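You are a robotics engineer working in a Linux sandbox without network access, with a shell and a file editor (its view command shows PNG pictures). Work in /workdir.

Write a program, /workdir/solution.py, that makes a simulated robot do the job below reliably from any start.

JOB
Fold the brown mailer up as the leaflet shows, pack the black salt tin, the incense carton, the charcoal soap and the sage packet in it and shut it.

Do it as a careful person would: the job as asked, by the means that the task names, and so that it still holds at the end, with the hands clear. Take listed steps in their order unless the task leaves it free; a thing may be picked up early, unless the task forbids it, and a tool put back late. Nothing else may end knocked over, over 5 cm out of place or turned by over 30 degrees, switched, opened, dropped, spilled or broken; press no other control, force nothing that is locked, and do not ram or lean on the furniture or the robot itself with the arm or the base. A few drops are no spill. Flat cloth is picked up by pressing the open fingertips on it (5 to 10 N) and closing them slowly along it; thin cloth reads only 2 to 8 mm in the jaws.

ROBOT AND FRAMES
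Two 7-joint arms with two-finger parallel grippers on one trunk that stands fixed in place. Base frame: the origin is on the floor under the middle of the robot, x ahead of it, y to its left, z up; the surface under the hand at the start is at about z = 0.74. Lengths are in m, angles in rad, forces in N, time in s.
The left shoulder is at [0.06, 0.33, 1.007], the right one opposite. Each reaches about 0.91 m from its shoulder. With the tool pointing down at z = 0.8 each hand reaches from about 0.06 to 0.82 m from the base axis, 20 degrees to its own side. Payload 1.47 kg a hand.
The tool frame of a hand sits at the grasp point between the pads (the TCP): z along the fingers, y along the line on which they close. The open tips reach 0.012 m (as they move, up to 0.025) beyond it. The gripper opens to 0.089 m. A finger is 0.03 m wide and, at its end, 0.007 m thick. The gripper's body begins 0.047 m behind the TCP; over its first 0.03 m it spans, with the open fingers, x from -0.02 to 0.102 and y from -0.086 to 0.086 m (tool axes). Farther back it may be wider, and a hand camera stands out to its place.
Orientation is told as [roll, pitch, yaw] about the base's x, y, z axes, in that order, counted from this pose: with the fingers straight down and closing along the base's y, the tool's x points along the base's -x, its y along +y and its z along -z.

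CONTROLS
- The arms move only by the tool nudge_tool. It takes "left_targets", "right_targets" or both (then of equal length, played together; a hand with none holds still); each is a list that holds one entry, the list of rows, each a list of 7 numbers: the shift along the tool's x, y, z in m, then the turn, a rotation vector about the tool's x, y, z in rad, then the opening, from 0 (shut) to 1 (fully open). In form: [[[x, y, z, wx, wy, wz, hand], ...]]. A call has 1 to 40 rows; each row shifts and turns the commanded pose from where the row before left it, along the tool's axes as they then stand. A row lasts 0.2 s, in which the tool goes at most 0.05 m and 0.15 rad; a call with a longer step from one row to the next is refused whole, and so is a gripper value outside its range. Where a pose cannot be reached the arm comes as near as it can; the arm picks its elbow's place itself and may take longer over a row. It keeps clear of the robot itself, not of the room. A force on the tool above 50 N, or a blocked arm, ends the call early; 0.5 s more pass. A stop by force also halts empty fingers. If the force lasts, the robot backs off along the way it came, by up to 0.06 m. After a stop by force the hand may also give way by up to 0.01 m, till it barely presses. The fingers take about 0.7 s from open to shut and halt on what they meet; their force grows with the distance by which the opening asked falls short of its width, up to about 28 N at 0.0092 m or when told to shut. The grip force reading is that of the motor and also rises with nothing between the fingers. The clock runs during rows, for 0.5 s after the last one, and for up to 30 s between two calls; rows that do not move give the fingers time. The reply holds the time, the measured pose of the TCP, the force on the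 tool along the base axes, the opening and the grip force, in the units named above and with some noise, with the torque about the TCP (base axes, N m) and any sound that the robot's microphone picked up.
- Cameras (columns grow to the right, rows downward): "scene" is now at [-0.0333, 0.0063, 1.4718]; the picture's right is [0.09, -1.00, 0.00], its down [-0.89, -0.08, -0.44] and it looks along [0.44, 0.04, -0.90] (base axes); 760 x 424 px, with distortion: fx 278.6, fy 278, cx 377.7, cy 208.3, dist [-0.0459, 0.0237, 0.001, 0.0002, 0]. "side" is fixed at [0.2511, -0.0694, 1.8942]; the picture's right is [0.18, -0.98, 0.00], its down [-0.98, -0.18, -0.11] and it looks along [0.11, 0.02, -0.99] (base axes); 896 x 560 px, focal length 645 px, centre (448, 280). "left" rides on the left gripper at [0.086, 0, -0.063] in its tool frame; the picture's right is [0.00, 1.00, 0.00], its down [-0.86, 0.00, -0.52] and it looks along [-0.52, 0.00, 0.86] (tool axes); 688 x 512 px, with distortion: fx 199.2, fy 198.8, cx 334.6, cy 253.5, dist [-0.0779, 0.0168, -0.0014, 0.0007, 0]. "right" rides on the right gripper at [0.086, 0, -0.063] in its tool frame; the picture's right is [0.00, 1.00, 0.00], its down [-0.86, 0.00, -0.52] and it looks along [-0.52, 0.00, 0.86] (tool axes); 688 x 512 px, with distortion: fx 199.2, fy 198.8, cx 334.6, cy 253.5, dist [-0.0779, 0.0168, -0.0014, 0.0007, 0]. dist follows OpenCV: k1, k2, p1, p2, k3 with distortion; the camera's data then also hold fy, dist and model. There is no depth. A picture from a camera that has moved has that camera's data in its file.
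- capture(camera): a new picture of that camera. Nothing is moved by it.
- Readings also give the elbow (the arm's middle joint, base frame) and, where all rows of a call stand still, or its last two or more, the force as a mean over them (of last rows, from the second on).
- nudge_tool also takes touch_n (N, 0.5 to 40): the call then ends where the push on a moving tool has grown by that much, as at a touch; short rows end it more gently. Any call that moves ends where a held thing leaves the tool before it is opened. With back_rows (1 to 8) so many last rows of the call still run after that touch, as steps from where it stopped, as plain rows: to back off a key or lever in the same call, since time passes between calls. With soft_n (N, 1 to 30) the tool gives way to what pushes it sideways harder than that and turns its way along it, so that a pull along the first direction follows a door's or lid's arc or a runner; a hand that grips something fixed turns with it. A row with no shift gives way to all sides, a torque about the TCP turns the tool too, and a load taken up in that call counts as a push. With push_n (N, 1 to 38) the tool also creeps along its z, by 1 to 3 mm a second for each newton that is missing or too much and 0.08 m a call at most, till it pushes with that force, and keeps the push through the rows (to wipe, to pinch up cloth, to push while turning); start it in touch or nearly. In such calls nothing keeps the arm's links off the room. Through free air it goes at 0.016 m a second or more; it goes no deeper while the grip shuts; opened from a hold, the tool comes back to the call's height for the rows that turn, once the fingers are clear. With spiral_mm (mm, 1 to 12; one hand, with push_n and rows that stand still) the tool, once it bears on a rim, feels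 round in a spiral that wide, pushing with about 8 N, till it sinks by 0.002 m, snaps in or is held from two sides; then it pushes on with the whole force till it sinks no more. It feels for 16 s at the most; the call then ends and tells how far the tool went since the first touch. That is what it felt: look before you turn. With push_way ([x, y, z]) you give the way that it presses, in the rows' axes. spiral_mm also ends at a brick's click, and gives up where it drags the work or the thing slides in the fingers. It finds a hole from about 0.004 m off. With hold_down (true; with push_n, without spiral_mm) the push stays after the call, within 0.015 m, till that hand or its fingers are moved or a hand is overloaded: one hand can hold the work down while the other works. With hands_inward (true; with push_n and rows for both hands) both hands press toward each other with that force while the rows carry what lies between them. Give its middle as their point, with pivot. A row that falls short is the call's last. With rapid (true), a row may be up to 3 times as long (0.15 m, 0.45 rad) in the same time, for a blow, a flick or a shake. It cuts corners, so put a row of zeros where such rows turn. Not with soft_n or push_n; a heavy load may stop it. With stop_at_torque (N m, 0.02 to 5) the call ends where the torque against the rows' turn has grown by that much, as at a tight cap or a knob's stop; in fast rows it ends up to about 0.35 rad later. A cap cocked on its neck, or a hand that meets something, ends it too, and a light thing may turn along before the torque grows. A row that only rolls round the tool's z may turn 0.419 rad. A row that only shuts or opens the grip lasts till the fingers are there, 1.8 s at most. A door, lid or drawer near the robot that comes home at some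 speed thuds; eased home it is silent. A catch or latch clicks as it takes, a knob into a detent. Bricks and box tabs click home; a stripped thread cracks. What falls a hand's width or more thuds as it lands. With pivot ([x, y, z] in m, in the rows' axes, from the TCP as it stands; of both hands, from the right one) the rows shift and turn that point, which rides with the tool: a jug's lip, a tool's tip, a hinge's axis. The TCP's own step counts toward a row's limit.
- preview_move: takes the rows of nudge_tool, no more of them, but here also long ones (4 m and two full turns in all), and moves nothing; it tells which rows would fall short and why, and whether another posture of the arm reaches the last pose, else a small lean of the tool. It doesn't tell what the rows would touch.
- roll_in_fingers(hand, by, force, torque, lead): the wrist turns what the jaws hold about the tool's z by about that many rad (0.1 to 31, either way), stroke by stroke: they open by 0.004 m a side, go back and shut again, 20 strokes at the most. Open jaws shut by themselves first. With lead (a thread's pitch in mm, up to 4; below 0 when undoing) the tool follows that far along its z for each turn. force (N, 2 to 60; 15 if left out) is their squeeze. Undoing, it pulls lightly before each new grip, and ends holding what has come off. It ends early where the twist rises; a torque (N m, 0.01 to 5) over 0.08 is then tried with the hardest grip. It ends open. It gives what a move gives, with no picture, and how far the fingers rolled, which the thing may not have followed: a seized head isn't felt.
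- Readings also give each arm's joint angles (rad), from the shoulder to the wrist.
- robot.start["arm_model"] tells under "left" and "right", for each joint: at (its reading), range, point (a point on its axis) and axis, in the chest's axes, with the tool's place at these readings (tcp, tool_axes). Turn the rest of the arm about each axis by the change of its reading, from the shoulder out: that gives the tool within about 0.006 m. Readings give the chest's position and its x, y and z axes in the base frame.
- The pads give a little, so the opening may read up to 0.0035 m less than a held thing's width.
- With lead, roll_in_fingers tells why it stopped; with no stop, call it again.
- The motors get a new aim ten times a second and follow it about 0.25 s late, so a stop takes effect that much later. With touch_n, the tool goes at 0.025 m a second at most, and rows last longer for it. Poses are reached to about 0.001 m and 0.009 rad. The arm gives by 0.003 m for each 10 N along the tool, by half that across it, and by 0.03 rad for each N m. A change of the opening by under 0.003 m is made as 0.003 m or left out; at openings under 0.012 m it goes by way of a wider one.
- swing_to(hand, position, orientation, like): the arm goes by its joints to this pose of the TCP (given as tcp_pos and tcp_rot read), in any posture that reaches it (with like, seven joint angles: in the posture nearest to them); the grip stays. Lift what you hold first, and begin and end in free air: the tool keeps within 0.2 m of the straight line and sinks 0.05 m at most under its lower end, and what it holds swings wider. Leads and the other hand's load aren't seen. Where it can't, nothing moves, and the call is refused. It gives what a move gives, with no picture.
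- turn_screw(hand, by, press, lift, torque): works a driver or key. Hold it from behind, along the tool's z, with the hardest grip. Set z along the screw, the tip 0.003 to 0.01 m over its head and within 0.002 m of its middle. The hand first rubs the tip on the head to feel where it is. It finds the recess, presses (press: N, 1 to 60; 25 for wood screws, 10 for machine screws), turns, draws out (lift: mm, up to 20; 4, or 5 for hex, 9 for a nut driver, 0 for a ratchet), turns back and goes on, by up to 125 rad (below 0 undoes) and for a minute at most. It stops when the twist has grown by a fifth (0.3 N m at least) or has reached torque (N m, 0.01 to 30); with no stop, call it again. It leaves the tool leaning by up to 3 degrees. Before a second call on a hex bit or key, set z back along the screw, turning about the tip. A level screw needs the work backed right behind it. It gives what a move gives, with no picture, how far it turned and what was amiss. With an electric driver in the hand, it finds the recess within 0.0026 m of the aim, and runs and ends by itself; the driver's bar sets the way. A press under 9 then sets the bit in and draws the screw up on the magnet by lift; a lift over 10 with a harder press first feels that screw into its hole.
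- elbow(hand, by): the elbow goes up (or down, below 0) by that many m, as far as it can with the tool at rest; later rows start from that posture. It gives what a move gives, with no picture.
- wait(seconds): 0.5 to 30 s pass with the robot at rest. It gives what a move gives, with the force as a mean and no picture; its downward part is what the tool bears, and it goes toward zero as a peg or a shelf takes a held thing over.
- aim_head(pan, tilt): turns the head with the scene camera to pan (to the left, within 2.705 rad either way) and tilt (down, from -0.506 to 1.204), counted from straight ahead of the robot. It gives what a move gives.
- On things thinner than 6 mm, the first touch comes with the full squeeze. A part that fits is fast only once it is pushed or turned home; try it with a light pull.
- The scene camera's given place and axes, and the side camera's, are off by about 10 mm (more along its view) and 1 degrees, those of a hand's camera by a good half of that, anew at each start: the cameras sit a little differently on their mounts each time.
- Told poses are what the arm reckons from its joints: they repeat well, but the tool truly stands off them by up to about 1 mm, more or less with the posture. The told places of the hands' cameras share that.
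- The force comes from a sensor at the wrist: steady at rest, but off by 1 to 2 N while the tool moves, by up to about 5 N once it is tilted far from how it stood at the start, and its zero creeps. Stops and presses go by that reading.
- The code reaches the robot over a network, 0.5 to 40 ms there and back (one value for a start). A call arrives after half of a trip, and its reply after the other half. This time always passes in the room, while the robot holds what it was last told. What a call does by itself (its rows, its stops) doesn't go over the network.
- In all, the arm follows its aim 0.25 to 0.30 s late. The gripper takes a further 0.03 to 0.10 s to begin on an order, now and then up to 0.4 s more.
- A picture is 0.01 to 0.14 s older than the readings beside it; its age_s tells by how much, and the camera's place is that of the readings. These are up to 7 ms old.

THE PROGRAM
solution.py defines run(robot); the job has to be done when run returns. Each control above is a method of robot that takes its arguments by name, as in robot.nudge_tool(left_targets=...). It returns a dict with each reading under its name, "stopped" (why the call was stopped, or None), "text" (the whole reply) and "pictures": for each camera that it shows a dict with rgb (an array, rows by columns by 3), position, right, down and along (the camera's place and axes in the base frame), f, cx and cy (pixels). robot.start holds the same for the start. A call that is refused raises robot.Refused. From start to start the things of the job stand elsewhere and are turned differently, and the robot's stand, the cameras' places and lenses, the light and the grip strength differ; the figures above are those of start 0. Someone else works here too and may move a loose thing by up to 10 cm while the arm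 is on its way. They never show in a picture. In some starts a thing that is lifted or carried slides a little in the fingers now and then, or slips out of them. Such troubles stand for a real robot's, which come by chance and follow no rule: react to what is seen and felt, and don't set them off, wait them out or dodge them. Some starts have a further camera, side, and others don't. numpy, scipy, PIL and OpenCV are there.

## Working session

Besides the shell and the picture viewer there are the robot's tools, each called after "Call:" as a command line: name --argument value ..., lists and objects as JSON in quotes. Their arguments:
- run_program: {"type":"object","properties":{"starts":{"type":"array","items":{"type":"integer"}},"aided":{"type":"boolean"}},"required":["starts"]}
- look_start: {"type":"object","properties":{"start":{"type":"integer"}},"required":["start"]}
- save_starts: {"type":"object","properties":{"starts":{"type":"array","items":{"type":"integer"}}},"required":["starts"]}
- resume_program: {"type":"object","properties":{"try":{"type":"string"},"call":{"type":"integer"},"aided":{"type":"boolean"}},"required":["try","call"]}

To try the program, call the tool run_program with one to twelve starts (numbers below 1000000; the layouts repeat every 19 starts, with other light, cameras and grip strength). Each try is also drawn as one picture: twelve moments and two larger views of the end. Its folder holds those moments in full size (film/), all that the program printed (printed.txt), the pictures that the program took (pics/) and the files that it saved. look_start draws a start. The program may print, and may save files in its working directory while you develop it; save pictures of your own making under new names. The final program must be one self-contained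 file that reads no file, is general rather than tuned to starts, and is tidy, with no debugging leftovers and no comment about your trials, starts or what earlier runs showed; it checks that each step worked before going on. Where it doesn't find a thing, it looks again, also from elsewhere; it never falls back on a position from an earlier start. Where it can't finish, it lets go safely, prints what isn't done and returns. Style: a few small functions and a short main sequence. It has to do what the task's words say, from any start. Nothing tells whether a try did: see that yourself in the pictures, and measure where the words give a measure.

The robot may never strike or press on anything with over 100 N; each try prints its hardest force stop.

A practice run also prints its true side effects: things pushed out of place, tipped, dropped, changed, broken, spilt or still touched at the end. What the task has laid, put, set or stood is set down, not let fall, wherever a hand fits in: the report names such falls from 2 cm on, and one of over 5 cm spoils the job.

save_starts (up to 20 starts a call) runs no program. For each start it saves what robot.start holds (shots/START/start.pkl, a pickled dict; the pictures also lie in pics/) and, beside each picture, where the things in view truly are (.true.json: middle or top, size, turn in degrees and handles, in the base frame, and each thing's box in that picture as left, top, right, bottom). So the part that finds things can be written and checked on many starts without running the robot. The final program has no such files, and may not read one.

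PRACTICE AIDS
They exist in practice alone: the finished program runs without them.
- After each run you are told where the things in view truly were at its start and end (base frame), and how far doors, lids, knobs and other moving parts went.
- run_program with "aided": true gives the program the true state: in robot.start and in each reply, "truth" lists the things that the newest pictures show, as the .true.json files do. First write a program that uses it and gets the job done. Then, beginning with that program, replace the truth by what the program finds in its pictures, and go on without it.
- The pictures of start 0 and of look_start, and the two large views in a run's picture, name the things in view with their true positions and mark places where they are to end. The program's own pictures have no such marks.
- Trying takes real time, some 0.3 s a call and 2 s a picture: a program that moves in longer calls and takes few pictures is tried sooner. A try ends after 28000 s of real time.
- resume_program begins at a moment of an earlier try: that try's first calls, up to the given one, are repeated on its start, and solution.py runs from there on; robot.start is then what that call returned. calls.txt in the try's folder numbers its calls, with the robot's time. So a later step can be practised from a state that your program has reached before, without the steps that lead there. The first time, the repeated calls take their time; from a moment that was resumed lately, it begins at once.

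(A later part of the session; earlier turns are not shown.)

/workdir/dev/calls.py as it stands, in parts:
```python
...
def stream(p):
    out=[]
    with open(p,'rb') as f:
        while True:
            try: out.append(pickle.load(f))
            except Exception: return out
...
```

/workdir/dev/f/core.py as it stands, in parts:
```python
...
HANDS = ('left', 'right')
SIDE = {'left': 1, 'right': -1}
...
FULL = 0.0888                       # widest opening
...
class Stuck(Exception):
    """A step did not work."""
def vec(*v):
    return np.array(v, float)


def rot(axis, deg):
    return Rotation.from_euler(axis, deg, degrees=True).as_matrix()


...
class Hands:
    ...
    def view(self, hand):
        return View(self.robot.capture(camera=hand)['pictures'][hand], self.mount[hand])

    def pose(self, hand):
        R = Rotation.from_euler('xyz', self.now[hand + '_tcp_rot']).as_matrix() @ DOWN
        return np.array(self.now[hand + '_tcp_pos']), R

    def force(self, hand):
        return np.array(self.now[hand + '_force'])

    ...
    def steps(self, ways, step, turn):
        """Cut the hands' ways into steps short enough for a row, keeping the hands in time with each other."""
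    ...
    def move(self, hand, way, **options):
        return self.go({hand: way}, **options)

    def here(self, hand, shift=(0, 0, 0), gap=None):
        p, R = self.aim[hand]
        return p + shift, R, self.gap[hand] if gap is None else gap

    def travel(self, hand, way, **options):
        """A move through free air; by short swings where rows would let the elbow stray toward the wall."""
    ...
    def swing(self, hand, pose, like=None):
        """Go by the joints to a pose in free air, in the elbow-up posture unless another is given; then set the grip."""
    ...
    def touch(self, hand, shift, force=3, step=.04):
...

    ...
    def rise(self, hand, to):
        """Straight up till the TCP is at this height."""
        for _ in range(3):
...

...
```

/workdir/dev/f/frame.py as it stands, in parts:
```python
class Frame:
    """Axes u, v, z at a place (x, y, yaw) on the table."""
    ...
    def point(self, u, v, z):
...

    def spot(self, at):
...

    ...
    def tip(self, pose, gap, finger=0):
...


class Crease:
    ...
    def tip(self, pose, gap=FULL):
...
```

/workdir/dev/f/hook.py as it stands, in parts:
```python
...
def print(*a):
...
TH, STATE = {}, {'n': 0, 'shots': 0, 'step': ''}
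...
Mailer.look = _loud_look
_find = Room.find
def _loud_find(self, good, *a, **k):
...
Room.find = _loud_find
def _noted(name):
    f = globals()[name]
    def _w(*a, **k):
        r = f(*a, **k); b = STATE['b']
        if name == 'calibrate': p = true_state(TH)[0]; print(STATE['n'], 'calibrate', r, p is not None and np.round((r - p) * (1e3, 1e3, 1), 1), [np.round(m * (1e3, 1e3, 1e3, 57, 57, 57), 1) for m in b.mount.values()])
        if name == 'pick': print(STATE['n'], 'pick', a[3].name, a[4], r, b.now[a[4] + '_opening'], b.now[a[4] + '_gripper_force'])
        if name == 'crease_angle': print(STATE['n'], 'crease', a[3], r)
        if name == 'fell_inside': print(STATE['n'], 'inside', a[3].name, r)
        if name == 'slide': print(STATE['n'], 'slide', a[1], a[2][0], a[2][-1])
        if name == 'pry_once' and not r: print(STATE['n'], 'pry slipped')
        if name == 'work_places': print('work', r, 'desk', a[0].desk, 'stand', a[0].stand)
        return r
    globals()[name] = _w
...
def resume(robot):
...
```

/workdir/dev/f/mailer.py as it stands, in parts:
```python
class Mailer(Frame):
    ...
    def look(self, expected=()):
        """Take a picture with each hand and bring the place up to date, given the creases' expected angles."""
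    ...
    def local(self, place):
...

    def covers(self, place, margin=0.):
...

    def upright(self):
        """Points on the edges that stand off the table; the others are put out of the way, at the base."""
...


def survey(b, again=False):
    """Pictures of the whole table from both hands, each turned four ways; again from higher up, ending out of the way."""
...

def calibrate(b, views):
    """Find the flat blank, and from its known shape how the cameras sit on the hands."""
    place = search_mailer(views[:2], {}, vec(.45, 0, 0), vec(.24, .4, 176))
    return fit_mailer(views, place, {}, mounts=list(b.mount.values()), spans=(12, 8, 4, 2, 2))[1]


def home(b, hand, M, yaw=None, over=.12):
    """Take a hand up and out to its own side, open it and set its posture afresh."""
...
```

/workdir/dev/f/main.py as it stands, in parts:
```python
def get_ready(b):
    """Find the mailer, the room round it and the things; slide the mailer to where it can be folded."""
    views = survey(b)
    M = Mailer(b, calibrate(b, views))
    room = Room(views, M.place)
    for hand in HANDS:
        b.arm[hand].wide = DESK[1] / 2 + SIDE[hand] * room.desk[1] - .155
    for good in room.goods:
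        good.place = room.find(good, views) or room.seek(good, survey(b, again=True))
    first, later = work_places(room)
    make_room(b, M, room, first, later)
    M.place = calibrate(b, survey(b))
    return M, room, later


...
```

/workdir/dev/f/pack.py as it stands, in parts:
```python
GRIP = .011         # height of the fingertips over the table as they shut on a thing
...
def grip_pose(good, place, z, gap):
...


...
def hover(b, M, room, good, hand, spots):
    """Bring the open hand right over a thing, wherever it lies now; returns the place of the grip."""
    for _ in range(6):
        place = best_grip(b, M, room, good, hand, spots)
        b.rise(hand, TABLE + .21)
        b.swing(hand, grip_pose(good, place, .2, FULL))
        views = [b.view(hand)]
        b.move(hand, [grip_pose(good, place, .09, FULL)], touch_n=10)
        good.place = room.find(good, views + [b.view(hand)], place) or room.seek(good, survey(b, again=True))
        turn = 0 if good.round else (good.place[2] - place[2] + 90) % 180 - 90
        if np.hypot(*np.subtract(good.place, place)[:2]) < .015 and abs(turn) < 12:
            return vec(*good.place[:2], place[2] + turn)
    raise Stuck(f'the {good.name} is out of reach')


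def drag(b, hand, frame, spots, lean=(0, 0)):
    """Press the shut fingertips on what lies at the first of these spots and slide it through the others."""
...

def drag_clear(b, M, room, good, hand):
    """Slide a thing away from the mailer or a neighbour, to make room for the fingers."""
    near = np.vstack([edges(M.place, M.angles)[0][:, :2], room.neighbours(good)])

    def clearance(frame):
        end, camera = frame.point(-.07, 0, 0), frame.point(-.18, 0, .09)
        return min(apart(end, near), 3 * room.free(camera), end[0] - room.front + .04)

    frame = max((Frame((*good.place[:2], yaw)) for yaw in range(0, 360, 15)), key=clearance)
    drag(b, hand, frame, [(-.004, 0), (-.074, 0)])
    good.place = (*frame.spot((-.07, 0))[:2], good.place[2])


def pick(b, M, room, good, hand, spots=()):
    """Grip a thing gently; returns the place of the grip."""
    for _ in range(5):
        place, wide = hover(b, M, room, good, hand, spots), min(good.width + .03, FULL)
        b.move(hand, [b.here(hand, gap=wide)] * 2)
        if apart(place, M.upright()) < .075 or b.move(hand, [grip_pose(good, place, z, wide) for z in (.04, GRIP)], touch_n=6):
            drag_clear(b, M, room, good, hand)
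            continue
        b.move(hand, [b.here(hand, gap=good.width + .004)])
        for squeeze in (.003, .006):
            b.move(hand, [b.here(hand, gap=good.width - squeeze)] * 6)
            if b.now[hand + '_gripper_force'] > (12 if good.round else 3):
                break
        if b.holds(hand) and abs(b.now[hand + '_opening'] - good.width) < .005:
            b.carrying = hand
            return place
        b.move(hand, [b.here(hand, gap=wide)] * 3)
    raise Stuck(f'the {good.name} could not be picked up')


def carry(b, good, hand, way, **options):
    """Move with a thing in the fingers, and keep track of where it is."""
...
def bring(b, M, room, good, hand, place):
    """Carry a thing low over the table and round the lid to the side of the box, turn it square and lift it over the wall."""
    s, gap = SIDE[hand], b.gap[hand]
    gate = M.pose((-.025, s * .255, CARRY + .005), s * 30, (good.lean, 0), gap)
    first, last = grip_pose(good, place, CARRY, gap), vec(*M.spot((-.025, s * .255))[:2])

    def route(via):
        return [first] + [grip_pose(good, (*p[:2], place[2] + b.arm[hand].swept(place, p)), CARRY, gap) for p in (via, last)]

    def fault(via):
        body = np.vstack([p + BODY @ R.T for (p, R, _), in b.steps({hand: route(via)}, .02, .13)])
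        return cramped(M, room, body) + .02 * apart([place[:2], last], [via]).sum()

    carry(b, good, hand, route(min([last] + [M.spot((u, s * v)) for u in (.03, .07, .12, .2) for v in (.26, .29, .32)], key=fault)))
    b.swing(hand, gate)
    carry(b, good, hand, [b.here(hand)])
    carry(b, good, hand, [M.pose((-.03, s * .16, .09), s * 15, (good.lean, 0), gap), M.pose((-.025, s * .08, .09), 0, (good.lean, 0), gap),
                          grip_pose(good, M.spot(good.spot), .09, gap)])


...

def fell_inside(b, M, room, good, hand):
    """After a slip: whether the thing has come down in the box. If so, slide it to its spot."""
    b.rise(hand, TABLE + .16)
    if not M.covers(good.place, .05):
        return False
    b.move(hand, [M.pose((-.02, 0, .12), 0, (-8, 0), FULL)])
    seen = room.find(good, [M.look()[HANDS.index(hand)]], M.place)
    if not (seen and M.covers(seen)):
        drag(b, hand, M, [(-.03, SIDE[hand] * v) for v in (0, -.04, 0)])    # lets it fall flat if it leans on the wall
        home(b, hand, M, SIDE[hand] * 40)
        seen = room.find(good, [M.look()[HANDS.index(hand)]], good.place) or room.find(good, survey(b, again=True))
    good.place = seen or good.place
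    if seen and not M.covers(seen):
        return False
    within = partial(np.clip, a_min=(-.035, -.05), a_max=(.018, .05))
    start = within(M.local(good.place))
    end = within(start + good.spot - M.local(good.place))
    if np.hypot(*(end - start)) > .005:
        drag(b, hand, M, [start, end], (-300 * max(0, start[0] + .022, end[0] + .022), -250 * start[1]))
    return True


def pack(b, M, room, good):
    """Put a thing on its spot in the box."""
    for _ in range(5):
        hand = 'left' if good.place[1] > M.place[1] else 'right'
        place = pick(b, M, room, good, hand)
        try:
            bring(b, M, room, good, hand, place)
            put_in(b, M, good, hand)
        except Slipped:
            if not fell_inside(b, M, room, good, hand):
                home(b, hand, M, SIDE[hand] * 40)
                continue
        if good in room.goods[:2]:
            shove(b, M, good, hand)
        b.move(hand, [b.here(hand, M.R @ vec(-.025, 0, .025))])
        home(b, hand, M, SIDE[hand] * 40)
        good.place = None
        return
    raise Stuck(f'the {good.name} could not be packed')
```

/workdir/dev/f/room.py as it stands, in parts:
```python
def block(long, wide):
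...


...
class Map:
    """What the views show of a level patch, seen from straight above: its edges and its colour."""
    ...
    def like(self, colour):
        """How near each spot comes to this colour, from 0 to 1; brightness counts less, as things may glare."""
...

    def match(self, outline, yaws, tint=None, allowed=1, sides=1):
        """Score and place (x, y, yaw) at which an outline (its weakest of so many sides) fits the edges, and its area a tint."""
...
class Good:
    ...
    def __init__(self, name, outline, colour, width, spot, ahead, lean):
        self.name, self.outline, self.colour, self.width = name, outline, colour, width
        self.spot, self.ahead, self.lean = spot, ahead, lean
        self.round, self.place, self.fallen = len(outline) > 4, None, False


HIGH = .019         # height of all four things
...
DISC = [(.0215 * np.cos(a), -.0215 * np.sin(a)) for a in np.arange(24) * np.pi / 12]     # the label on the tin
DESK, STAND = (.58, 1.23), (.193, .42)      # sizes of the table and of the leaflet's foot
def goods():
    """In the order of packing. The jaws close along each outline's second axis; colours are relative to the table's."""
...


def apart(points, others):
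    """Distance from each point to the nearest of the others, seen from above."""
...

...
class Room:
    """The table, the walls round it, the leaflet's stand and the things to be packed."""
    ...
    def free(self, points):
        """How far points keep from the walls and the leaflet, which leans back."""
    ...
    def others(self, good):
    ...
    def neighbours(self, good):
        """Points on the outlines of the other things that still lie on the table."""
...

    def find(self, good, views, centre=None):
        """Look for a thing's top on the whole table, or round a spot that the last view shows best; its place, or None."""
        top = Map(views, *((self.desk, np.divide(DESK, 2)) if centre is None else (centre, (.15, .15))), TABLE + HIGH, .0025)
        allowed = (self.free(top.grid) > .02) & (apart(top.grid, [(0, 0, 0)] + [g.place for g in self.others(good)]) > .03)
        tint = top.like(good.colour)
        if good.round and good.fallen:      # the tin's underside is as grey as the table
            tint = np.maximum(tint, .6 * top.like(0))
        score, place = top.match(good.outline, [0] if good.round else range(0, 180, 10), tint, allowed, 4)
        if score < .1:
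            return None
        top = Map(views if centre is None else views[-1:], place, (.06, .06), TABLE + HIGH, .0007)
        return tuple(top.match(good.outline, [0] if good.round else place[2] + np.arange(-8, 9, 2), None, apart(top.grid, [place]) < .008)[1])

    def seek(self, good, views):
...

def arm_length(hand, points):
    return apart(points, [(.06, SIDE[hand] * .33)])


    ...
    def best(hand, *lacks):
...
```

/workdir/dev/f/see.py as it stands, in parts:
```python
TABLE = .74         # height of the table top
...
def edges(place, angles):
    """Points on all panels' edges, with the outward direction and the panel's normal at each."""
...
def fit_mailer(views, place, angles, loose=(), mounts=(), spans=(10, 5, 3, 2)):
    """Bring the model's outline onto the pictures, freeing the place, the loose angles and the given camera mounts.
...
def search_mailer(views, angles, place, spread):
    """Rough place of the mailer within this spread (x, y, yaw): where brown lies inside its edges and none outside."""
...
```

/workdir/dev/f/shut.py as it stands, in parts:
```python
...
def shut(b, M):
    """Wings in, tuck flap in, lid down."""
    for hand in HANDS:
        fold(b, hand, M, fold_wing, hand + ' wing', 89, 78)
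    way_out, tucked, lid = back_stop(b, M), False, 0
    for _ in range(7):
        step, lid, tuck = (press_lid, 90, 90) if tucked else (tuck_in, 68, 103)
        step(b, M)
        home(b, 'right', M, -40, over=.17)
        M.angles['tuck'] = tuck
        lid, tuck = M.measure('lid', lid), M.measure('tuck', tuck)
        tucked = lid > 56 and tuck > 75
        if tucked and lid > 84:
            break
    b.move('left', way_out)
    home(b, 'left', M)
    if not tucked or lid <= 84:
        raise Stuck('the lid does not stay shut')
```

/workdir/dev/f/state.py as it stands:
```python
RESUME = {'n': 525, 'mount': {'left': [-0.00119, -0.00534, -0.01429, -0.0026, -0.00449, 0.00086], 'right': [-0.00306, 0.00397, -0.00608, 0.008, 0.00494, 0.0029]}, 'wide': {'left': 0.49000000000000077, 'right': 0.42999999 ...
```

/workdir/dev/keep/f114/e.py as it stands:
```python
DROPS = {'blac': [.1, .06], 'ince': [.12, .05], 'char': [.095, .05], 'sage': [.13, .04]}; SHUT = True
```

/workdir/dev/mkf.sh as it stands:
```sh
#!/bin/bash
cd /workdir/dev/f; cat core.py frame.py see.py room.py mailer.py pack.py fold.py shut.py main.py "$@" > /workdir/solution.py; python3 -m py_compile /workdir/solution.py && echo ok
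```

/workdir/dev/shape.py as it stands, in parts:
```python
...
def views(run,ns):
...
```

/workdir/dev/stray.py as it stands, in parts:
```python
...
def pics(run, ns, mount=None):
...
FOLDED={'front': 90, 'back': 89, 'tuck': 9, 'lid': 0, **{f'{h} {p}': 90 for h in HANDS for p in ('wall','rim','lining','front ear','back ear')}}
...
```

```bash
cd /workdir; python3 - <<'E'
def sub(p, a, b):
    s=open('dev/f/'+p).read(); assert s.count(a)==1,(p,a); open('dev/f/'+p,'w').write(s.replace(a,b))
def between(p, a, z, b):
    s=open('dev/f/'+p).read(); i=s.index(a); j=s.index(z,i); open('dev/f/'+p,'w').write(s[:i]+b+s[j:])
sub('room.py',"self.round, self.place, self.fallen = len(outline) > 4, None, False","self.round, self.place, self.fallen, self.on_edge = outline is DISC, None, False, False")
between('room.py','    def find(self','\n\ndef arm_length','''    def sight(self, good, views, centre, on_edge):
        """Score and place of a thing's top, flat or on edge; on the whole table, or round a spot that the last view shows best."""
        z, outline = (.035, block(np.ptp(good.outline, axis=0).max(), HIGH)) if on_edge else (HIGH, good.outline)
        top = Map(views, *((self.desk, np.divide(DESK, 2)) if centre is None else (centre, (.15, .15))), TABLE + z, .0025)
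        allowed = (self.free(top.grid) > .02) & (apart(top.grid, [(0, 0, 0)] + [g.place for g in self.others(good)]) > .03)
        tint = top.like(good.colour)
        if good.round and good.fallen:      # the tin's side and underside are as grey as the table
            tint = np.maximum(tint, .6 * top.like(0))
        score, place = top.match(outline, [0] if outline is DISC else range(0, 180, 10), tint, allowed, 4)
        top = Map(views if centre is None else views[-1:], place, (.06, .06), TABLE + z, .0007)
        place = top.match(outline, [0] if outline is DISC else place[2] + np.arange(-8, 9, 2), None, apart(top.grid, [place]) < .008)[1]
        return score * (1.3 if on_edge else 1), tuple(place), on_edge

    def find(self, good, *looks, least=.1):
        """Place a thing by the best of these looks (views, centre); False if none shows it."""
        score, place, on_edge = max(self.sight(good, *look, on_edge) for look in looks for on_edge in {False, good.fallen})
        if score >= least:
            good.place, good.on_edge = place, on_edge
        return score >= least
''')
sub('mailer.py','''def calibrate(''','''def seek(b, room, good, *looks):
    """Look for a thing on the whole table, and in any looks already taken."""
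    if not room.find(good, *looks, (survey(b, again=True), None), least=.04 if good.fallen else .1):
        raise Stuck(f'the {good.name} is not to be seen')


def calibrate(''')
sub('main.py','''        good.place = room.find(good, views) or room.seek(good, survey(b, again=True))
''','''        if not room.find(good, (views, None)):
            seek(b, room, good)
''')
sub('pack.py','''        good.place = room.find(good, views + [b.view(hand)], place) or room.seek(good, survey(b, again=True))
''','''        if not room.find(good, (views + [b.view(hand)], place)):
            seek(b, room, good)
''')
sub('pack.py',"        if np.hypot(*np.subtract(good.place, place)[:2]) < .015 and abs(turn) < 12:","        if good.on_edge or np.hypot(*np.subtract(good.place, place)[:2]) < .015 and abs(turn) < 12:")
between('pack.py','def drag_clear','def pick','''def drag_clear(b, M, room, good, hand):
    """Slide a thing away from the mailer or a neighbour, to make room for the fingers; if it is on edge, lay it flat."""
    near = np.vstack([edges(M.place, M.angles)[0][:, :2], room.neighbours(good)])

    def clearance(point, overhang=0.):
        return min(apart(point, near), point[0] - room.front + overhang)

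    frame = max((Frame((*good.place[:2], yaw)) for yaw in range(0, 360, 15)),
                key=lambda f: min(clearance(f.point(-.07, 0, 0), .03), 3 * room.free(f.point(-.18, 0, .09))))
    spots, lean = vec((-.004, 0), (-.074, 0)), (0, 0)
    if good.on_edge:
        across = rot('z', good.place[2] - frame.place[2])[:2, 1]
        across = max(across, -across, key=lambda way: clearance(frame.point(*way * .045, 0)))
        behind = apart(frame.point(*across * -.042, 0), near) > .02
        spots, lean = np.outer((-.042, .005) if behind else (0, .045), across), across * 12 * behind
    drag(b, hand, frame, spots, lean)
    good.place = (*frame.spot(spots[-1])[:2], good.place[2])


''')
sub('pack.py',"        if apart(place, M.upright()) < .075 or b.move(hand, [grip_pose(good, place, z, wide) for z in (.04, GRIP)], touch_n=6):",
"        way_down = [grip_pose(good, place, z, wide) for z in (.04, GRIP)]\n        if good.on_edge or apart(place, M.upright()) < .075 or b.move(hand, way_down, touch_n=6):")
sub('pack.py','''    for _ in range(5):
        place, wide''','''    for _ in range(7):
        place, wide''')
sub('pack.py','''    carry(b, good, hand, [M.pose((-.03, s * .16, .09), s * 15, (good.lean, 0), gap), M.pose((-.025, s * .08, .09), 0, (good.lean, 0), gap),
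                          grip_pose(good, M.spot(good.spot), .09, gap)])
''','''    over = [grip_pose(good, M.spot((good.spot[0], v)), .09, gap) for v in (s * .09, good.spot[1])]
    carry(b, good, hand, [M.pose((-.03, s * .16, .09), s * 15, (good.lean, 0), gap), *over])
''')
between('pack.py','def fell_inside','def pack(','''def fell_inside(b, M, room, good, hand):
    """After a slip: whether the thing has come down in the box. If so, slide it to its spot."""
    s, within = SIDE[hand], partial(np.clip, a_min=(-.035, -.05), a_max=(.018, .05))
    b.rise(hand, TABLE + .16)
    if not M.covers(good.place, .05):
        return False
    for _ in range(3):
        b.travel(hand, [M.pose((-.03, 0, .14), 0, (-10, 0), FULL), M.pose((-.04, s * .086, .14), s * 90, (-10, 0), FULL)])
        seek(b, room, good, ([M.look()[HANDS.index(hand)]], M.place))
        if not M.covers(good.place):
            return False
        start = within(M.local(good.place))
        end = within(start + good.spot - M.local(good.place))
        if not good.on_edge and np.hypot(*(end - start)) < .007:
            break
        drag(b, hand, M, [start, end], (-300 * max(0, start[0] + .022, end[0] + .022), -250 * start[1]))
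    return True


''')
between('hook.py','_find = Room.find','def _noted','''_sight = Room.sight
def _loud_sight(self, good, views, centre, on_edge):
    r = _sight(self, good, views, centre, on_edge); t = TH.get(good.name)
    STATE.setdefault('sights', []).append('%s%s %.2f %s' % ('W' if centre is None else 'c', 'E' if on_edge else 'f', r[0], t and np.round((np.array(r[1][:2]) - t['centre'][:2]) * 1e3).astype(int)))
    return r
Room.sight = _loud_sight
_find = Room.find
def _loud_find(self, good, *a, **k):
    STATE['sights'] = []; ok = _find(self, good, *a, **k); t = TH.get(good.name); r = good.place if ok else None
    if good.fallen: print(STATE['n'], 'FIND', good.name[:5], ok, good.on_edge, 't%s' % (t and t.get('tilt')), ' | '.join(STATE['sights']))
    elif t and r is not None:
        print(STATE['n'], 'find', good.name, 'e', np.round(np.r_[(np.array(r[:2]) - t['centre'][:2]) * 1e3, 0 if good.round else (r[2] - t['yaw'] + (0 if 'sage' in good.name else 90)) % 180 - 90], 1))
    else: print(STATE['n'], 'find', good.name, r)
    return ok
Room.find = _loud_find
''')
E
grep -n "room.seek\|room.find\|\.fallen" dev/f/{core,frame,see,room,mailer,pack,fold,shut,main}.py | cut -c1-150; sed -n 500,512p runs/116_start208/calls.txt | tr '\n' ';'; dev/py dev/res.py 111_start105 500 fit 2>&1 | cut -c1-100; grep -h "fold_up\|^5[01][0-9] \|^49" runs/113_start109/log.txt | head -5 | cut -c1-100; head -3 runs/111_start105/calls.txt; head -2 runs/111_start105/log.txt | cut -c1-100
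```

```text
dev/f/room.py:58:        self.round, self.place, self.fallen, self.on_edge = outline is DISC, None, False, False
dev/f/room.py:118:        if good.round and good.fallen:      # the tin's side and underside are as grey as the table
dev/f/room.py:127:        score, place, on_edge = max(self.sight(good, *look, on_edge) for look in looks for on_edge in {False, good.fallen})
dev/f/mailer.py:53:    if not room.find(good, *looks, (survey(b, again=True), None), least=.04 if good.fallen else .1):
dev/f/pack.py:43:        if not room.find(good, (views + [b.view(hand)], place)):
dev/f/pack.py:109:        b.carrying, good.fallen = None, True
dev/f/main.py:11:        if not room.find(good, (views, None)):
500 875.5 s nudge_tool;501 876.7 s nudge_tool;502 878.8 s nudge_tool;503 881.6 s nudge_tool;504 882.6 s swing_to;505 883.4 s nudge_tool;506 886.0 s nudge_tool;507 887.0 s nudge_tool;508 888.1 s nudge_tool;509 888.2 s capture;510 888.2 s capture;511 890.1 s nudge_tool;512 891.1 s swing_to;Traceback (most recent call last):
  File "/workdir/dev/res.py", line 6, in <module>
    c=L[-1]; li=lambda x:None if x is None else np.round(x,5).tolist()
      ~^^^^
IndexError: list index out of range
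510  e[-0.8 -1.4  0.3] lbe=90/90 lfe=90/90 ll=90/90 lr=91/90 lw=90/90
1 1.0 s nudge_tool
2 1.8 s nudge_tool
3 3.9 s swing_to
508 find black salt tin e [0.9 0.7 0. ]
512 pick black salt tin left [ 0.603  0.339 39.963] 0.0485 16.5
```

```bash
cd /workdir; cat > dev/res208.py <<'E'
from stray import *
mt={h:np.zeros(6) for h in HANDS}; v=pics('116_start208',[6,7,10,11,15,16,20,21],mt)
p=fit_mailer(v,search_mailer(v[:2],{},vec(.45,0,0),vec(.24,.4,176)),{},mounts=list(mt.values()),spans=(12,8,4,2,2))[1]
room=Room(v,p); li=lambda x:np.round(x,5).tolist()
S=dict(n=506,mount={h:li(m) for h,m in mt.items()},wide={h:float(DESK[1]/2+SIDE[h]*room.desk[1]-.155) for h in HANDS},place=[.388,.032,1.],angles=FOLDED,
 room=(li(room.desk),li(room.stand),[[.36,.15,10],[.651,.329,117],[.469,-.359,-116],[.375,-.418,-20]]))
open('/workdir/dev/f/state.py','w').write('RESUME = %r\n'%S); print(S['room'])
E
dev/py dev/res208.py; cp dev/f/state.py dev/keep/state208.py; cat > dev/f/drop.py <<'E'


def where(b, M, tag, good=None):
    STATE['fresh'] = {}
    for c in ('right', 'left', 'side' if 'side' in b.robot.start['pictures'] else 'scene'):
        b.robot.capture(camera=c)
    T = STATE['fresh']; m = T.get('brown mailer'); F = Frame((*m['centre'][:2], m['yaw'] + 90)) if m else M
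    print(STATE['n'], tag, m and np.round(m['centre'][:2], 3), '; '.join('%s %s %s t%s' % (g.name[:5], np.round((np.array(T[g.name]['centre']) - F.point(0, 0, 0)) @ F.R * 1e3).astype(int), round((T[g.name]['yaw'] - F.place[2] + 90) % 180 - 90), T[g.name].get('tilt', '')) for g in goods() if g.name in T and abs(T[g.name]['centre'][1] - F.place[1]) < .28 and (good is None or g.name == good.name)))


_carry = carry
def carry(b, good, hand, way, **options):
    M, todo = STATE['M'], DROPS.get(good.name[:4]); STATE['good'] = good
    if todo and len(way) == 3 and abs(M.tip(way[-1], way[-1][2])[2] - .09) < .003 and abs(M.tip(way[-1], way[-1][2])[1]) < .04:
        v = todo.pop(0); steps = [s[0] for s in b.steps({hand: way}, .005, .13)]
        if isinstance(v, tuple):
            b.move(hand, [M.pose((-.03, SIDE[hand] * v[0], .075), 0, (0, SIDE[hand] * v[1]), b.gap[hand])])
        else:
            n = next((i for i, s in enumerate(steps) if SIDE[hand] * M.tip(s, s[2])[1] < v), len(steps) - 1)
            b.move(hand, steps[:n + 1][::-4][::-1])
        b.carrying = None; gap = b.gap[hand]
        b.move(hand, [b.here(hand, gap=good.width + .006)] * 4)
        if isinstance(v, tuple): b.move(hand, [b.here(hand, (0, 0, .03)), M.pose((-.03, SIDE[hand] * v[0], .11), 0, (-8, 0), b.gap[hand])])
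        b.move(hand, [b.here(hand, gap=gap)] * 4)
        where(b, M, 'DROP %s %s' % (hand, v), good)
        return _carry(b, good, hand, [b.here(hand)])
    return _carry(b, good, hand, way, **options)


_drag = drag
def drag(b, hand, frame, spots, *a):
    _drag(b, hand, frame, spots, *a); where(b, STATE['M'], 'dragged %s' % np.round(np.ravel(spots) * 1e3).astype(int), STATE.get('good'))


def run(robot):
    b, M, room = resume(robot); STATE['M'] = M
    try:
        if RESUME['n'] == 506:
            STATE['good'] = good = room.goods[0]; good.fallen = True; b.carrying = None
            assert not fell_inside(b, M, room, good, 'left'); home(b, 'left', M, 40)
        for good in room.goods:
            STATE['good'] = good; pack(b, M, room, good); where(b, M, 'PACKED')
        shut(b, M)
    except Stuck as e:
        print('Stopped', e)
E
echo "DROPS = {'blac': [(.2, 55), .075], 'ince': [(.2, 55), .12, .05], 'char': [(.2, 55), .05], 'sage': [(.22, 40), .04]}" > dev/f/e.py; dev/mkf.sh hook.py state.py drop.py e.py
```

```text
([0.54, -0.03, 0.0], [0.71, -0.363, 2.0], [[0.36, 0.15, 10], [0.651, 0.329, 117], [0.469, -0.359, -116], [0.375, -0.418, -20]])
ok
```

```bash
cd /workdir; echo "DROPS = {'blac': [.11, .088], 'ince': [.12, .105, .05], 'char': [.115, .045], 'sage': [.125, .11, .035]}" > dev/f/e.py; dev/mkf.sh hook.py state.py drop.py e.py
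```

```text
ok
```

Call:
resume_program --try "116_start208" --call 506 --aided true

```text
start 208: the program ran to its end; ended at 1465 s after 337 calls; force stops 1, the hardest at 50 N; side effects: or cones was dropped, not set down; incense carton was let fall 8 cm into its place; picture: runs/117_start208/film.png
truly, at the start (base frame, m): brown mailer middle [0.451, -0.02, 0.741], turned 9.0 degrees; black salt tin middle [0.319, 0.408, 0.749], turned -38.0 degrees; brown mailer inside top [0.45, -0.017, 0.743], turned 9.0 degrees; incense carton middle [0.613, 0.301, 0.749], turned 115.0 degrees; charcoal soap middle [0.501, -0.288, 0.749], turned -106.0 degrees; sage packet middle [0.375, -0.418, 0.749], turned -110.0 degrees; brown mailer front wall middle [0.464, -0.107, 0.741], turned to 0.0 degrees (shut 90.0, open 0.0); brown mailer left front ear middle [0.35, -0.124, 0.741], turned to -0.0 degrees (shut 90.0, open 0.0); brown mailer right front ear middle [0.578, -0.089, 0.741], turned to -0.0 degrees (shut 90.0, open 0.0); leaflet middle [0.706, -0.364, 0.873], turned -90.0 degrees; brown mailer left lid wing middle [0.321, 0.136, 0.741], turned to 0.0 degrees (shut 90.0, open 0.0); brown mailer lid middle [0.425, 0.152, 0.741], turned to -0.0 degrees (shut 90.0, open 0.0); brown mailer left outer wall middle [0.327, -0.039, 0.741], turned to -0.0 degrees (shut 90.0, open 0.0); brown mailer left back ear middle [0.324, 0.048, 0.741], turned to 0.0 degrees (shut 90.0, open 0.0); brown mailer back wall middle [0.438, 0.067, 0.741], turned to -0.0 degrees (shut 90.0, open 0.0); brown mailer tuck flap middle [0.412, 0.234, 0.741], turned to -0.0 degrees (shut 90.0, open 0.0)
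truly, at the end (base frame, m): brown mailer middle [0.389, 0.015, 0.741], turned -94.0 degrees; black salt tin middle [0.406, 0.061, 0.752], turned -69.0 degrees; brown mailer inside top [0.393, 0.015, 0.743], turned -94.0 degrees; incense carton middle [0.39, 0.172, 0.749], turned 3.0 degrees; charcoal soap middle [0.469, -0.359, 0.749], turned -116.0 degrees; sage packet middle [0.375, -0.418, 0.749], turned -110.0 degrees; brown mailer left outer wall middle [0.395, 0.109, 0.773], turned to 89.6 degrees (shut 90.0, open 0.0); brown mailer left front ear middle [0.363, 0.107, 0.772], turned to 89.5 degrees (shut 90.0, open 0.0); brown mailer left wall top middle [0.395, 0.105, 0.804], turned to 93.9 degrees (shut 90.0, open 0.0); brown mailer left inner wall middle [0.395, 0.102, 0.773], turned to 85.5 degrees (shut 90.0, open 0.0); brown mailer left back ear middle [0.426, 0.103, 0.772], turned to 89.5 degrees (shut 90.0, open 0.0); brown mailer left lid wing middle [0.449, 0.117, 0.86], turned to -0.9 degrees (shut 90.0, open 0.0); brown mailer front wall middle [0.332, 0.019, 0.773], turned to 89.4 degrees (shut 90.0, open 0.0); brown mailer back wall middle [0.445, 0.012, 0.773], turned to 90.3 degrees (shut 90.0, open 0.0); brown mailer lid middle [0.442, 0.012, 0.859], turned to 2.5 degrees (shut 90.0, open 0.0); brown mailer tuck flap middle [0.434, 0.012, 0.941], turned to 8.4 degrees (shut 90.0, open 0.0)
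truly, parts that move: brown mailer front wall turns from 90 (shut) to 0 (open) degrees: 0 at the start, 0 to 140.6 on the way, 89.4 at the end; brown mailer left front ear turns from 90 (shut) to 0 (open) degrees: -0 at the start, -11.7 to 126.3 on the way, 89.5 at the end; brown mailer right front ear turns from 90 (shut) to 0 (open) degrees: -0 at the start, -11.7 to 130.9 on the way, 89.5 at the end; brown mailer left lid wing turns from 90 (shut) to 0 (open) degrees: 0 at the start, -1.5 to 3.8 on the way, -0.9 at the end; brown mailer lid turns from 90 (shut) to 0 (open) degrees: -0 at the start, -1.9 to 16.3 on the way, 2.5 at the end; brown mailer left outer wall turns from 90 (shut) to 0 (open) degrees: -0 at the start, -0 to 91.2 on the way, 89.6 at the end; brown mailer left back ear turns from 90 (shut) to 0 (open) degrees: 0 at the start, -1.2 to 133.8 on the way, 89.5 at the end; brown mailer back wall turns from 90 (shut) to 0 (open) degrees: -0 at the start, -0 to 90.4 on the way, 90.3 at the end
```

```bash
cd /workdir; cat > dev/dq.sh <<'E'
#!/bin/bash
cd /workdir/runs; d=$(ls -d ${1:-[0-9]*}_* | sort | tail -1); grep -E "DROP|PACKED|dragged|FIND|Stopped|#|inside [bics]|SHORT|crease lid" $d/log.txt | sed 's/  */ /g' | cut -c1-170
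E
chmod +x dev/dq.sh; dev/dq.sh
```

```text
532 FIND black True True t98 cf 0.02 [ 23 -19] | cE 0.15 [ -7 -30] | Wf 0.07 [ 457 -198] | WE 0.10 [-2 4]
532 inside black salt tin False
538 FIND black True True t98 cf 0.12 [-11 2] | cE 0.17 [-18 5]
549 dragged [ 0 0 -19 -41] [0.385 0.03 ] black [-72 131 9] 65 t180
555 FIND black True False t180 cf 0.18 [0 1] | cE 0.14 [-82 6]
560 FIND black True False t180 cf 0.32 [1 1] | cE 0.12 [-16 38]
571 dragged [ -4 0 -74 0] [0.385 0.03 ] black [-49 196 9] 65 t180
577 FIND black True False t180 cf 0.19 [0 1] | cE 0.12 [-103 -4]
589 FIND black True False t180 cf 0.24 [2 1] | cE 0.12 [-164 51]
594 FIND black True False t180 cf 0.25 [1 0] | cE 0.06 [ 6 30]
605 dragged [ -4 0 -74 0] [0.385 0.029] black [ 8 136 9] 67 t180
611 FIND black True False t180 cf 0.20 [-12 16] | cE 0.10 [-5 15]
616 FIND black True False t180 cf 0.20 [-10 13] | cE 0.14 [-13 23]
627 dragged [ -4 0 -74 0] [0.385 0.029] black [-24 196 9] 67 t180
633 FIND black True False t180 cf 0.23 [0 1] | cE 0.08 [-35 -9]
638 FIND black True False t180 cf 0.23 [1 0] | cE 0.13 [-26 27]
 #647 pack/bring/carry: heard: thud
651 DROP left 0.11 [0.385 0.029] black [ -1 167 10] 68 t0
677 FIND black True False t0 cf 0.02 [-31 -62] | cE 0.21 [-14 -35] | Wf 0.37 [0 0] | WE 0.10 [ 424 -316]
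677 inside black salt tin False
683 FIND black True False t0 cf 0.28 [ 1 -1] | cE 0.14 [-12 33]
694 dragged [ -4 0 -74 0] [0.385 0.029] black [-35 228 10] 68 t0
700 FIND black True False t0 cf 0.41 [1 2] | cE 0.11 [-29 -18]
713 DROP left 0.088 [0.387 0.023] black [ 7 181 9] -29 t180
739 FIND black True False t180 cf 0.03 [-41 -81] | cE 0.11 [-16 -37] | Wf 0.16 [ 0 -1] | WE 0.09 [ 408 -324]
739 inside black salt tin False
745 FIND black True False t180 cf 0.21 [ 2 -1] | cE 0.10 [ 2 -28]
756 dragged [ -4 0 -74 0] [0.387 0.023] black [-27 239 9] -28 t180
762 FIND black True False t180 cf 0.21 [0 1] | cE 0.09 [-25 -20]
787 PACKED [0.388 0.017] black [15 47 12] -65 t180
 #800 pack/bring/carry: heard: thud
804 DROP left 0.12 [0.388 0.017] incen [ 2 118 9] 7 t0
830 FIND incen True False t0 cf 0.02 [ -6 -83] | cE 0.04 [ -9 -85] | Wf 0.10 [ 0 -2] | WE 0.06 [-7 10]
830 inside incense carton False
836 FIND incen True False t0 cf 0.22 [1 1] | cE 0.08 [-17 4]
Stopped an arm met something (stopped in row 20 (left hand): the force on the tool passed its limit at 50 N (the readings are from after the stop); the commanded pose is 
```

```bash
cd /workdir
dev/py dev/calls.py 117_start208 575 600 l | cut -c1-120; dev/py dev/calls.py 117_start208 832 850 l | cut -c1-120
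```

```text
576 hover nu |l tip[-52.9 199.6  90.5] g89 F[-0.2  0.7 -0.3]
578 pick nu |l tip[-52.1 200.7  86.5] g79 F[ 0.   0.7 -0.6]
579 pick nu |l tip[-52.3 194.7  11.4] g79 F[-0.1  0.8 -0.7]
580 pick nu |l tip[-51.4 196.2   5.2] g53 F[ 0.1  0.7 -0.7]
581 pick nu |l tip[-51.3 196.5   4.2] g46 F[ 0.   0.8 -0.6]
582 pick nu |l tip[-51.2 196.4   4. ] g43 F[0.  0.5 0.1]
583 pick nu |l tip[-52.3 194.7  11.6] g79 F[ 0.   0.6 -0.6]
584 travel nu |l tip[-53.1 195.2 194.5] g79 F[-0.1  0.8 -0.6]
585 swing sw |l tip[-52.  196.  196.5] g79 F[-0.1  0.7 -0.4]
586 swing nu |l tip[-52.5 195.1 200.1] g89 F[ 0.   0.6 -0.5]
588 hover nu |l tip[-52.3 194.9  90.1] g89 F[ 0.2  0.8 -0.5]
590 travel nu |l tip[-52.8 195.  198.5] g89 F[ 0.2  1.  -0.5]
591 swing sw |l tip[ 10.2 134.4 200.7] g89 F[ 0.   0.8 -0.1]
593 hover nu |l tip[ 14.6 134.2 144.9] g88 F[-0.5  1.2  5.4]
595 pick nu |l tip[ 15.  133.8 141.3] g81 F[0.2 1.  3.1]
596 travel nu |l tip[ 13.7 133.9 183.2] g80 F[ 0.1  0.9 -0.2]
597 swing sw |l tip[ -2.3 155.4 189.4] g80 F[ 0.1  0.8 -0.3]
598 swing nu |l tip[ -2.3 155.3 180.6] g0 F[ 0.   0.7 -0.3]
599 drag nu |l tip[  7.8 137.   80. ] g0 F[-0.1  0.8 -0.2]
600 touch nu |l tip[  7.8 137.3  71.3] g0 F[-0.1  0.9 -0.3]
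832 swing sw |l tip[-30.1 260.4 200.1] g89 F[-0.3  0.6 -0.4]
833 swing sw |l tip[ -9.8 114.2 199.8] g89 F[-0.2  0.7 -0.5]
835 hover nu |l tip[ -9.8 115.4  89.4] g89 F[-0.3  0.7 -0.6]
837 pick nu |l tip[ -8.8 115.6  82.1] g66 F[-0.3  0.6 -0.6]
838 travel nu |l tip[ -8.6 115.6 180.6] g66 F[-0.3  0.8 -0.7]
839 swing sw |l tip[ -5.  143.2 184.6] g66 F[-0.3  0.6 -0.4]
840 swing nu |l tip[ -5.1 143.3 179.9] g0 F[-0.4  0.8 -0.5]
841 drag nu |l tip[  1.  122.8  79.5] g0 F[-0.6  0.8 -0.3]
842 touch nu |l tip[  2.1 123.1  19. ] g0 F[-0.2  0.8  0. ]
843 drag nu |l tip[-12.3 166.8  18.8] g0 F[-1.1  0.8  1. ]
```

```bash
cd /workdir; tail -4 runs/117_start208/log.txt | cut -c1-420; dev/py - <<'E'
from calls import *
C=[c for c in stream('/workdir/runs/117_start208/calls.pk') if 'n' in c and c['n'] in (842,843,693,692)]
for c in C:
    print(c['n'],c['who'],{k:v for k,v in c['args'].items() if 'targets' not in k},len(c['args'].get('left_targets',[[]])[0]),c['left_tcp_pos'],c['left_tcp_rot'],c['left_elbow'],c['left_joint angles'],c['time'])
E
```

```text
830 FIND incen True False t0 cf 0.02 [ -6 -83] | cE 0.04 [ -9 -85] | Wf 0.10 [ 0 -2] | WE 0.06 [-7 10]
830 inside incense carton False
836 FIND incen True False t0 cf 0.22 [1 1] | cE 0.08 [-17   4]
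Stopped an arm met something (stopped in row 20 (left hand): the force on the tool passed its limit at 50 N (the readings are from after the stop); the commanded pose is now the measured one)
842 drag/drag/touch {'touch_n': 3} 3 [0.3965, 0.1397, 0.7834] [0.002, 0.003, -1.307] [0.13, 0.2929, 1.294] [0.44, 0.093, 0.075, 2.552, -0.023, 0.499, 2.368] 1460.6
843 drag_clear/drag/drag {'push_n': 5, 'push_way': [-0.0029999955000020247, -0.0019999896666796834, 0.9999935000130414]} 24 [0.3846, 0.1842, 0.7832] [-0.005, 0.002, -1.309] [0.111, 0.3071, 1.2989] [0.386, 0.01, 0.037, 2.656, 0.002, 0.48, 2.251] 1465.0
```

View /workdir/runs/117_start208/film.png

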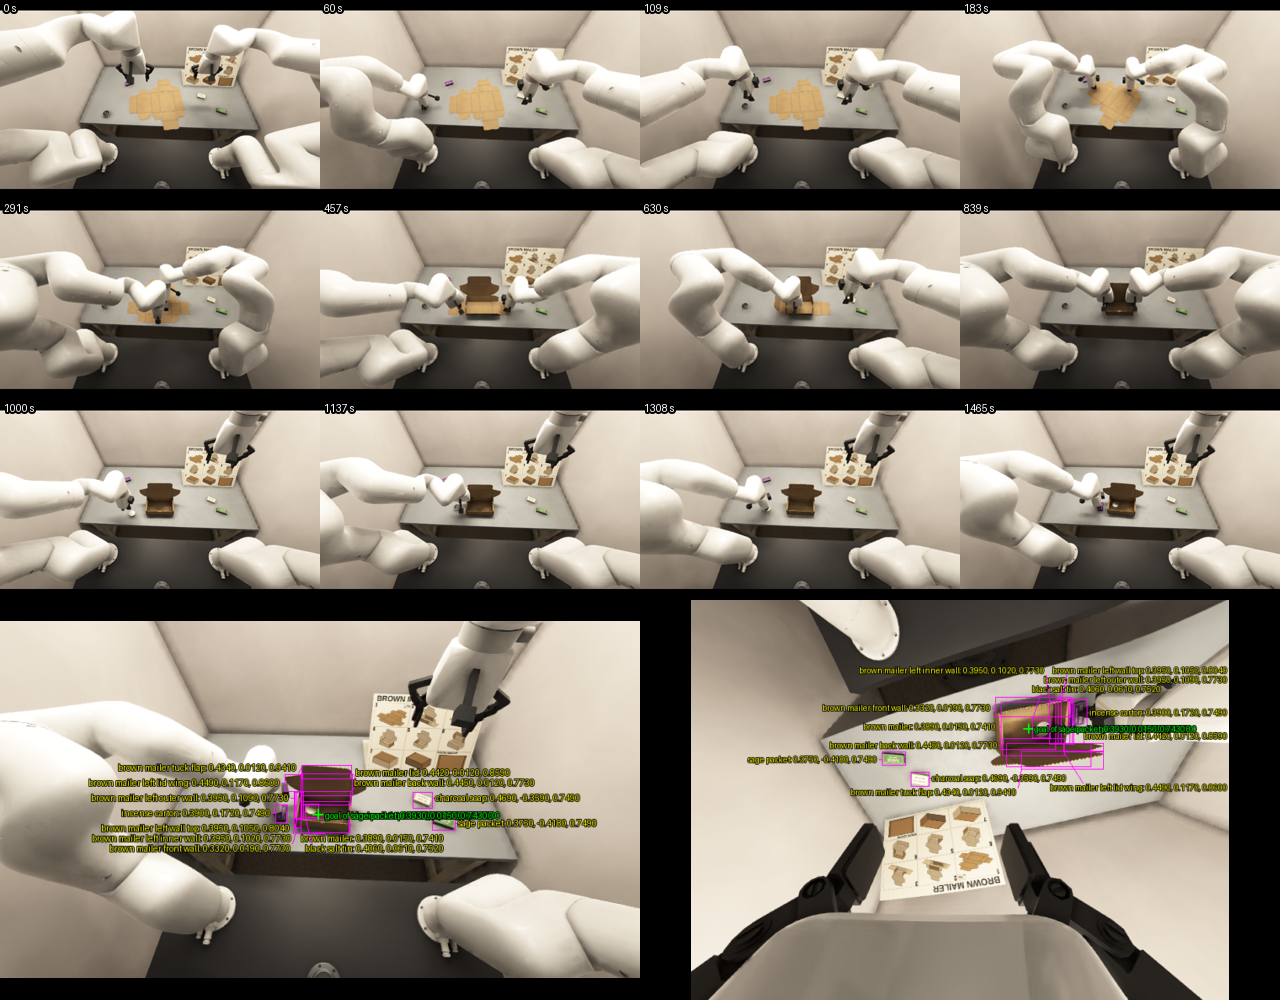

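```bash
cd /workdir; cat > dev/ed.py <<'E'
def sub(p, a, b):
    s=open('/workdir/dev/f/'+p).read(); assert s.count(a)==1,(p,a); open('/workdir/dev/f/'+p,'w').write(s.replace(a,b))
def between(p, a, z, b):
    s=open('/workdir/dev/f/'+p).read(); i=s.index(a); j=s.index(z,i); open('/workdir/dev/f/'+p,'w').write(s[:i]+b+s[j:])
E
dev/py - <<'E'
from ed import *
between('pack.py','def drag(','def pick','''def drag(b, hand, frame, start, end, lean):
    """Press the shut fingertips on what lies at one spot and slide them to another."""
    entry = min(start[0], -.025), start[1]      # the way down keeps clear of the lid
    b.rise(hand, TABLE + .2)
    b.swing(hand, frame.pose((*entry, .18), 0, lean))
    if not b.move(hand, [frame.pose((*spot, .08), 0, lean) for spot in (entry, start)], touch_n=10):
        b.touch(hand, (0, 0, -.085))
        for _ in range(3):
            b.move(hand, [b.here(hand, (0, 0, (b.force(hand)[2] - 5) * .0004))] * 3)
        b.touch(hand, frame.R @ vec(*end - start, 0), 15, .004)
    b.rise(hand, TABLE + .115)


def drag_clear(b, M, room, good, hand):
    """Slide a thing away from the mailer or a neighbour, to make room for the fingers; if it is on edge, lay it flat."""
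    near = np.vstack([edges(M.place, M.angles)[0][:, :2], room.neighbours(good)])

    def clearance(heading):
        end, camera = (Frame((*good.place[:2], heading)).point(*p) for p in ((.06, 0, 0), (.18, 0, .09)))
        return min(apart(end, near), 3 * room.free(camera), end[0] - room.front + .02)

    heading = max(good.place[2] + vec(90, 270) if good.on_edge else range(0, 360, 15), key=clearance)
    by_box = apart(good.place, M.upright()) < .075
    frame = Frame((*good.place[:2], M.place[2] if by_box else heading + 180))
    way = rot('z', heading - frame.place[2])[:2, 0]
    from_behind = good.on_edge and apart(frame.point(*way * -.042, 0), near) > .02
    start, end = np.outer((-.042, .005) if from_behind else (.004, .074), way)
    drag(b, hand, frame, start, end, way * 10 - (8 * by_box, 0))
    good.place = (*frame.spot(end)[:2], good.place[2])


''')
sub('pack.py','drag(b, hand, M, [start, end], (','drag(b, hand, M, start, end, (')
sub('drop.py','''def drag(b, hand, frame, spots, *a):
    _drag(b, hand, frame, spots, *a); where(b, STATE['M'], 'dragged %s' % np.round(np.ravel(spots) * 1e3).astype(int), STATE.get('good'))''',
'''def drag(b, hand, frame, *a):
    _drag(b, hand, frame, *a); where(b, STATE['M'], 'dragged %s' % np.round(np.ravel(a[:2]) * 1e3).astype(int), None if frame is STATE['M'] else STATE.get('good'))''')
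E
echo "DROPS = {'blac': [.07], 'ince': [.12, .105, .05], 'char': [.115, .045], 'sage': [.125, .11, .035]}" > dev/f/e.py; dev/mkf.sh hook.py state.py drop.py e.py
```

```text
ok
```

Call:
resume_program --try "116_start208" --call 506 --aided true

```text
start 208: the program crashed; ended at 932 s after 26 calls; force stops 0; side effects: or tin was dropped, not set down; black salt tin was let fall 8 cm into its place; picture: runs/118_start208/film.png
truly, at the start (base frame, m): brown mailer middle [0.451, -0.02, 0.741], turned 9.0 degrees; black salt tin middle [0.319, 0.408, 0.749], turned -38.0 degrees; brown mailer inside top [0.45, -0.017, 0.743], turned 9.0 degrees; incense carton middle [0.613, 0.301, 0.749], turned 115.0 degrees; charcoal soap middle [0.501, -0.288, 0.749], turned -106.0 degrees; sage packet middle [0.375, -0.418, 0.749], turned -110.0 degrees; brown mailer front wall middle [0.464, -0.107, 0.741], turned to 0.0 degrees (shut 90.0, open 0.0); brown mailer left front ear middle [0.35, -0.124, 0.741], turned to -0.0 degrees (shut 90.0, open 0.0); brown mailer right front ear middle [0.578, -0.089, 0.741], turned to -0.0 degrees (shut 90.0, open 0.0); leaflet middle [0.706, -0.364, 0.873], turned -90.0 degrees; brown mailer left lid wing middle [0.321, 0.136, 0.741], turned to 0.0 degrees (shut 90.0, open 0.0); brown mailer lid middle [0.425, 0.152, 0.741], turned to -0.0 degrees (shut 90.0, open 0.0); brown mailer left outer wall middle [0.327, -0.039, 0.741], turned to -0.0 degrees (shut 90.0, open 0.0); brown mailer left back ear middle [0.324, 0.048, 0.741], turned to 0.0 degrees (shut 90.0, open 0.0); brown mailer back wall middle [0.438, 0.067, 0.741], turned to -0.0 degrees (shut 90.0, open 0.0); brown mailer tuck flap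 middle [0.412, 0.234, 0.741], turned to -0.0 degrees (shut 90.0, open 0.0)
truly, at the end (base frame, m): brown mailer middle [0.385, 0.031, 0.741], turned -89.0 degrees; black salt tin middle [0.397, 0.04, 0.753], turned -81.0 degrees; brown mailer inside top [0.388, 0.031, 0.743], turned -89.0 degrees; incense carton middle [0.651, 0.329, 0.749], turned 117.0 degrees; charcoal soap middle [0.469, -0.359, 0.749], turned -116.0 degrees; sage packet middle [0.375, -0.418, 0.749], turned -110.0 degrees; brown mailer tuck flap middle [0.434, 0.032, 0.942], turned to 8.4 degrees (shut 90.0, open 0.0); brown mailer left lid wing middle [0.438, 0.138, 0.86], turned to -1.3 degrees (shut 90.0, open 0.0); brown mailer right lid wing middle [0.443, -0.073, 0.86], turned to -0.7 degrees (shut 90.0, open 0.0); brown mailer lid middle [0.44, 0.032, 0.859], turned to 2.0 degrees (shut 90.0, open 0.0); brown mailer left wall top middle [0.382, 0.121, 0.804], turned to 93.9 degrees (shut 90.0, open 0.0); brown mailer right wall top middle [0.387, -0.059, 0.805], turned to 87.9 degrees (shut 90.0, open 0.0); brown mailer left outer wall middle [0.382, 0.125, 0.773], turned to 89.6 degrees (shut 90.0, open 0.0); brown mailer left inner wall middle [0.382, 0.117, 0.773], turned to 85.4 degrees (shut 90.0, open 0.0); brown mailer right outer wall middle [0.387, -0.062, 0.773], turned to 89.6 degrees (shut 90.0, open 0.0); brown mailer right inner wall middle [0.387, -0.055, 0.774], turned to 91.5 degrees (shut 90.0, open 0.0)
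truly, parts that move: brown mailer front wall turns from 90 (shut) to 0 (open) degrees: 0 at the start, 0 to 89.4 on the way, 89.4 at the end; brown mailer left front ear turns from 90 (shut) to 0 (open) degrees: -0 at the start, -0 to 89.5 on the way, 89.5 at the end; brown mailer right front ear turns from 90 (shut) to 0 (open) degrees: -0 at the start, -0 to 89.5 on the way, 89.5 at the end; brown mailer left lid wing turns from 90 (shut) to 0 (open) degrees: 0 at the start, -1.3 to 0 on the way, -1.3 at the end; brown mailer lid turns from 90 (shut) to 0 (open) degrees: -0 at the start, -0 to 2 on the way, 2 at the end; brown mailer left outer wall turns from 90 (shut) to 0 (open) degrees: -0 at the start, -0 to 89.6 on the way, 89.6 at the end; brown mailer left back ear turns from 90 (shut) to 0 (open) degrees: 0 at the start, 0 to 89.5 on the way, 89.5 at the end; brown mailer back wall turns from 90 (shut) to 0 (open) degrees: -0 at the start, -0 to 89.4 on the way, 89.4 at the end
Traceback (most recent call last):
  File "solution.py", line 1576, in run
    assert not fell_inside(b, M, room, good, 'left'); home(b, 'left', M, 40)
           ^^^^^^^^^^^^^^^^^^^^^^^^^^^^^^^^^^^^^^^^^
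AssertionError
```

```bash
cd /workdir; dev/dq.sh
```

```text
532 FIND black True False t0 cf 0.09 [1 0] | cE 0.09 [-22 41] | Wf 0.18 [ 0 -1] | WE 0.10 [ 407 -161]
532 inside black salt tin True
```

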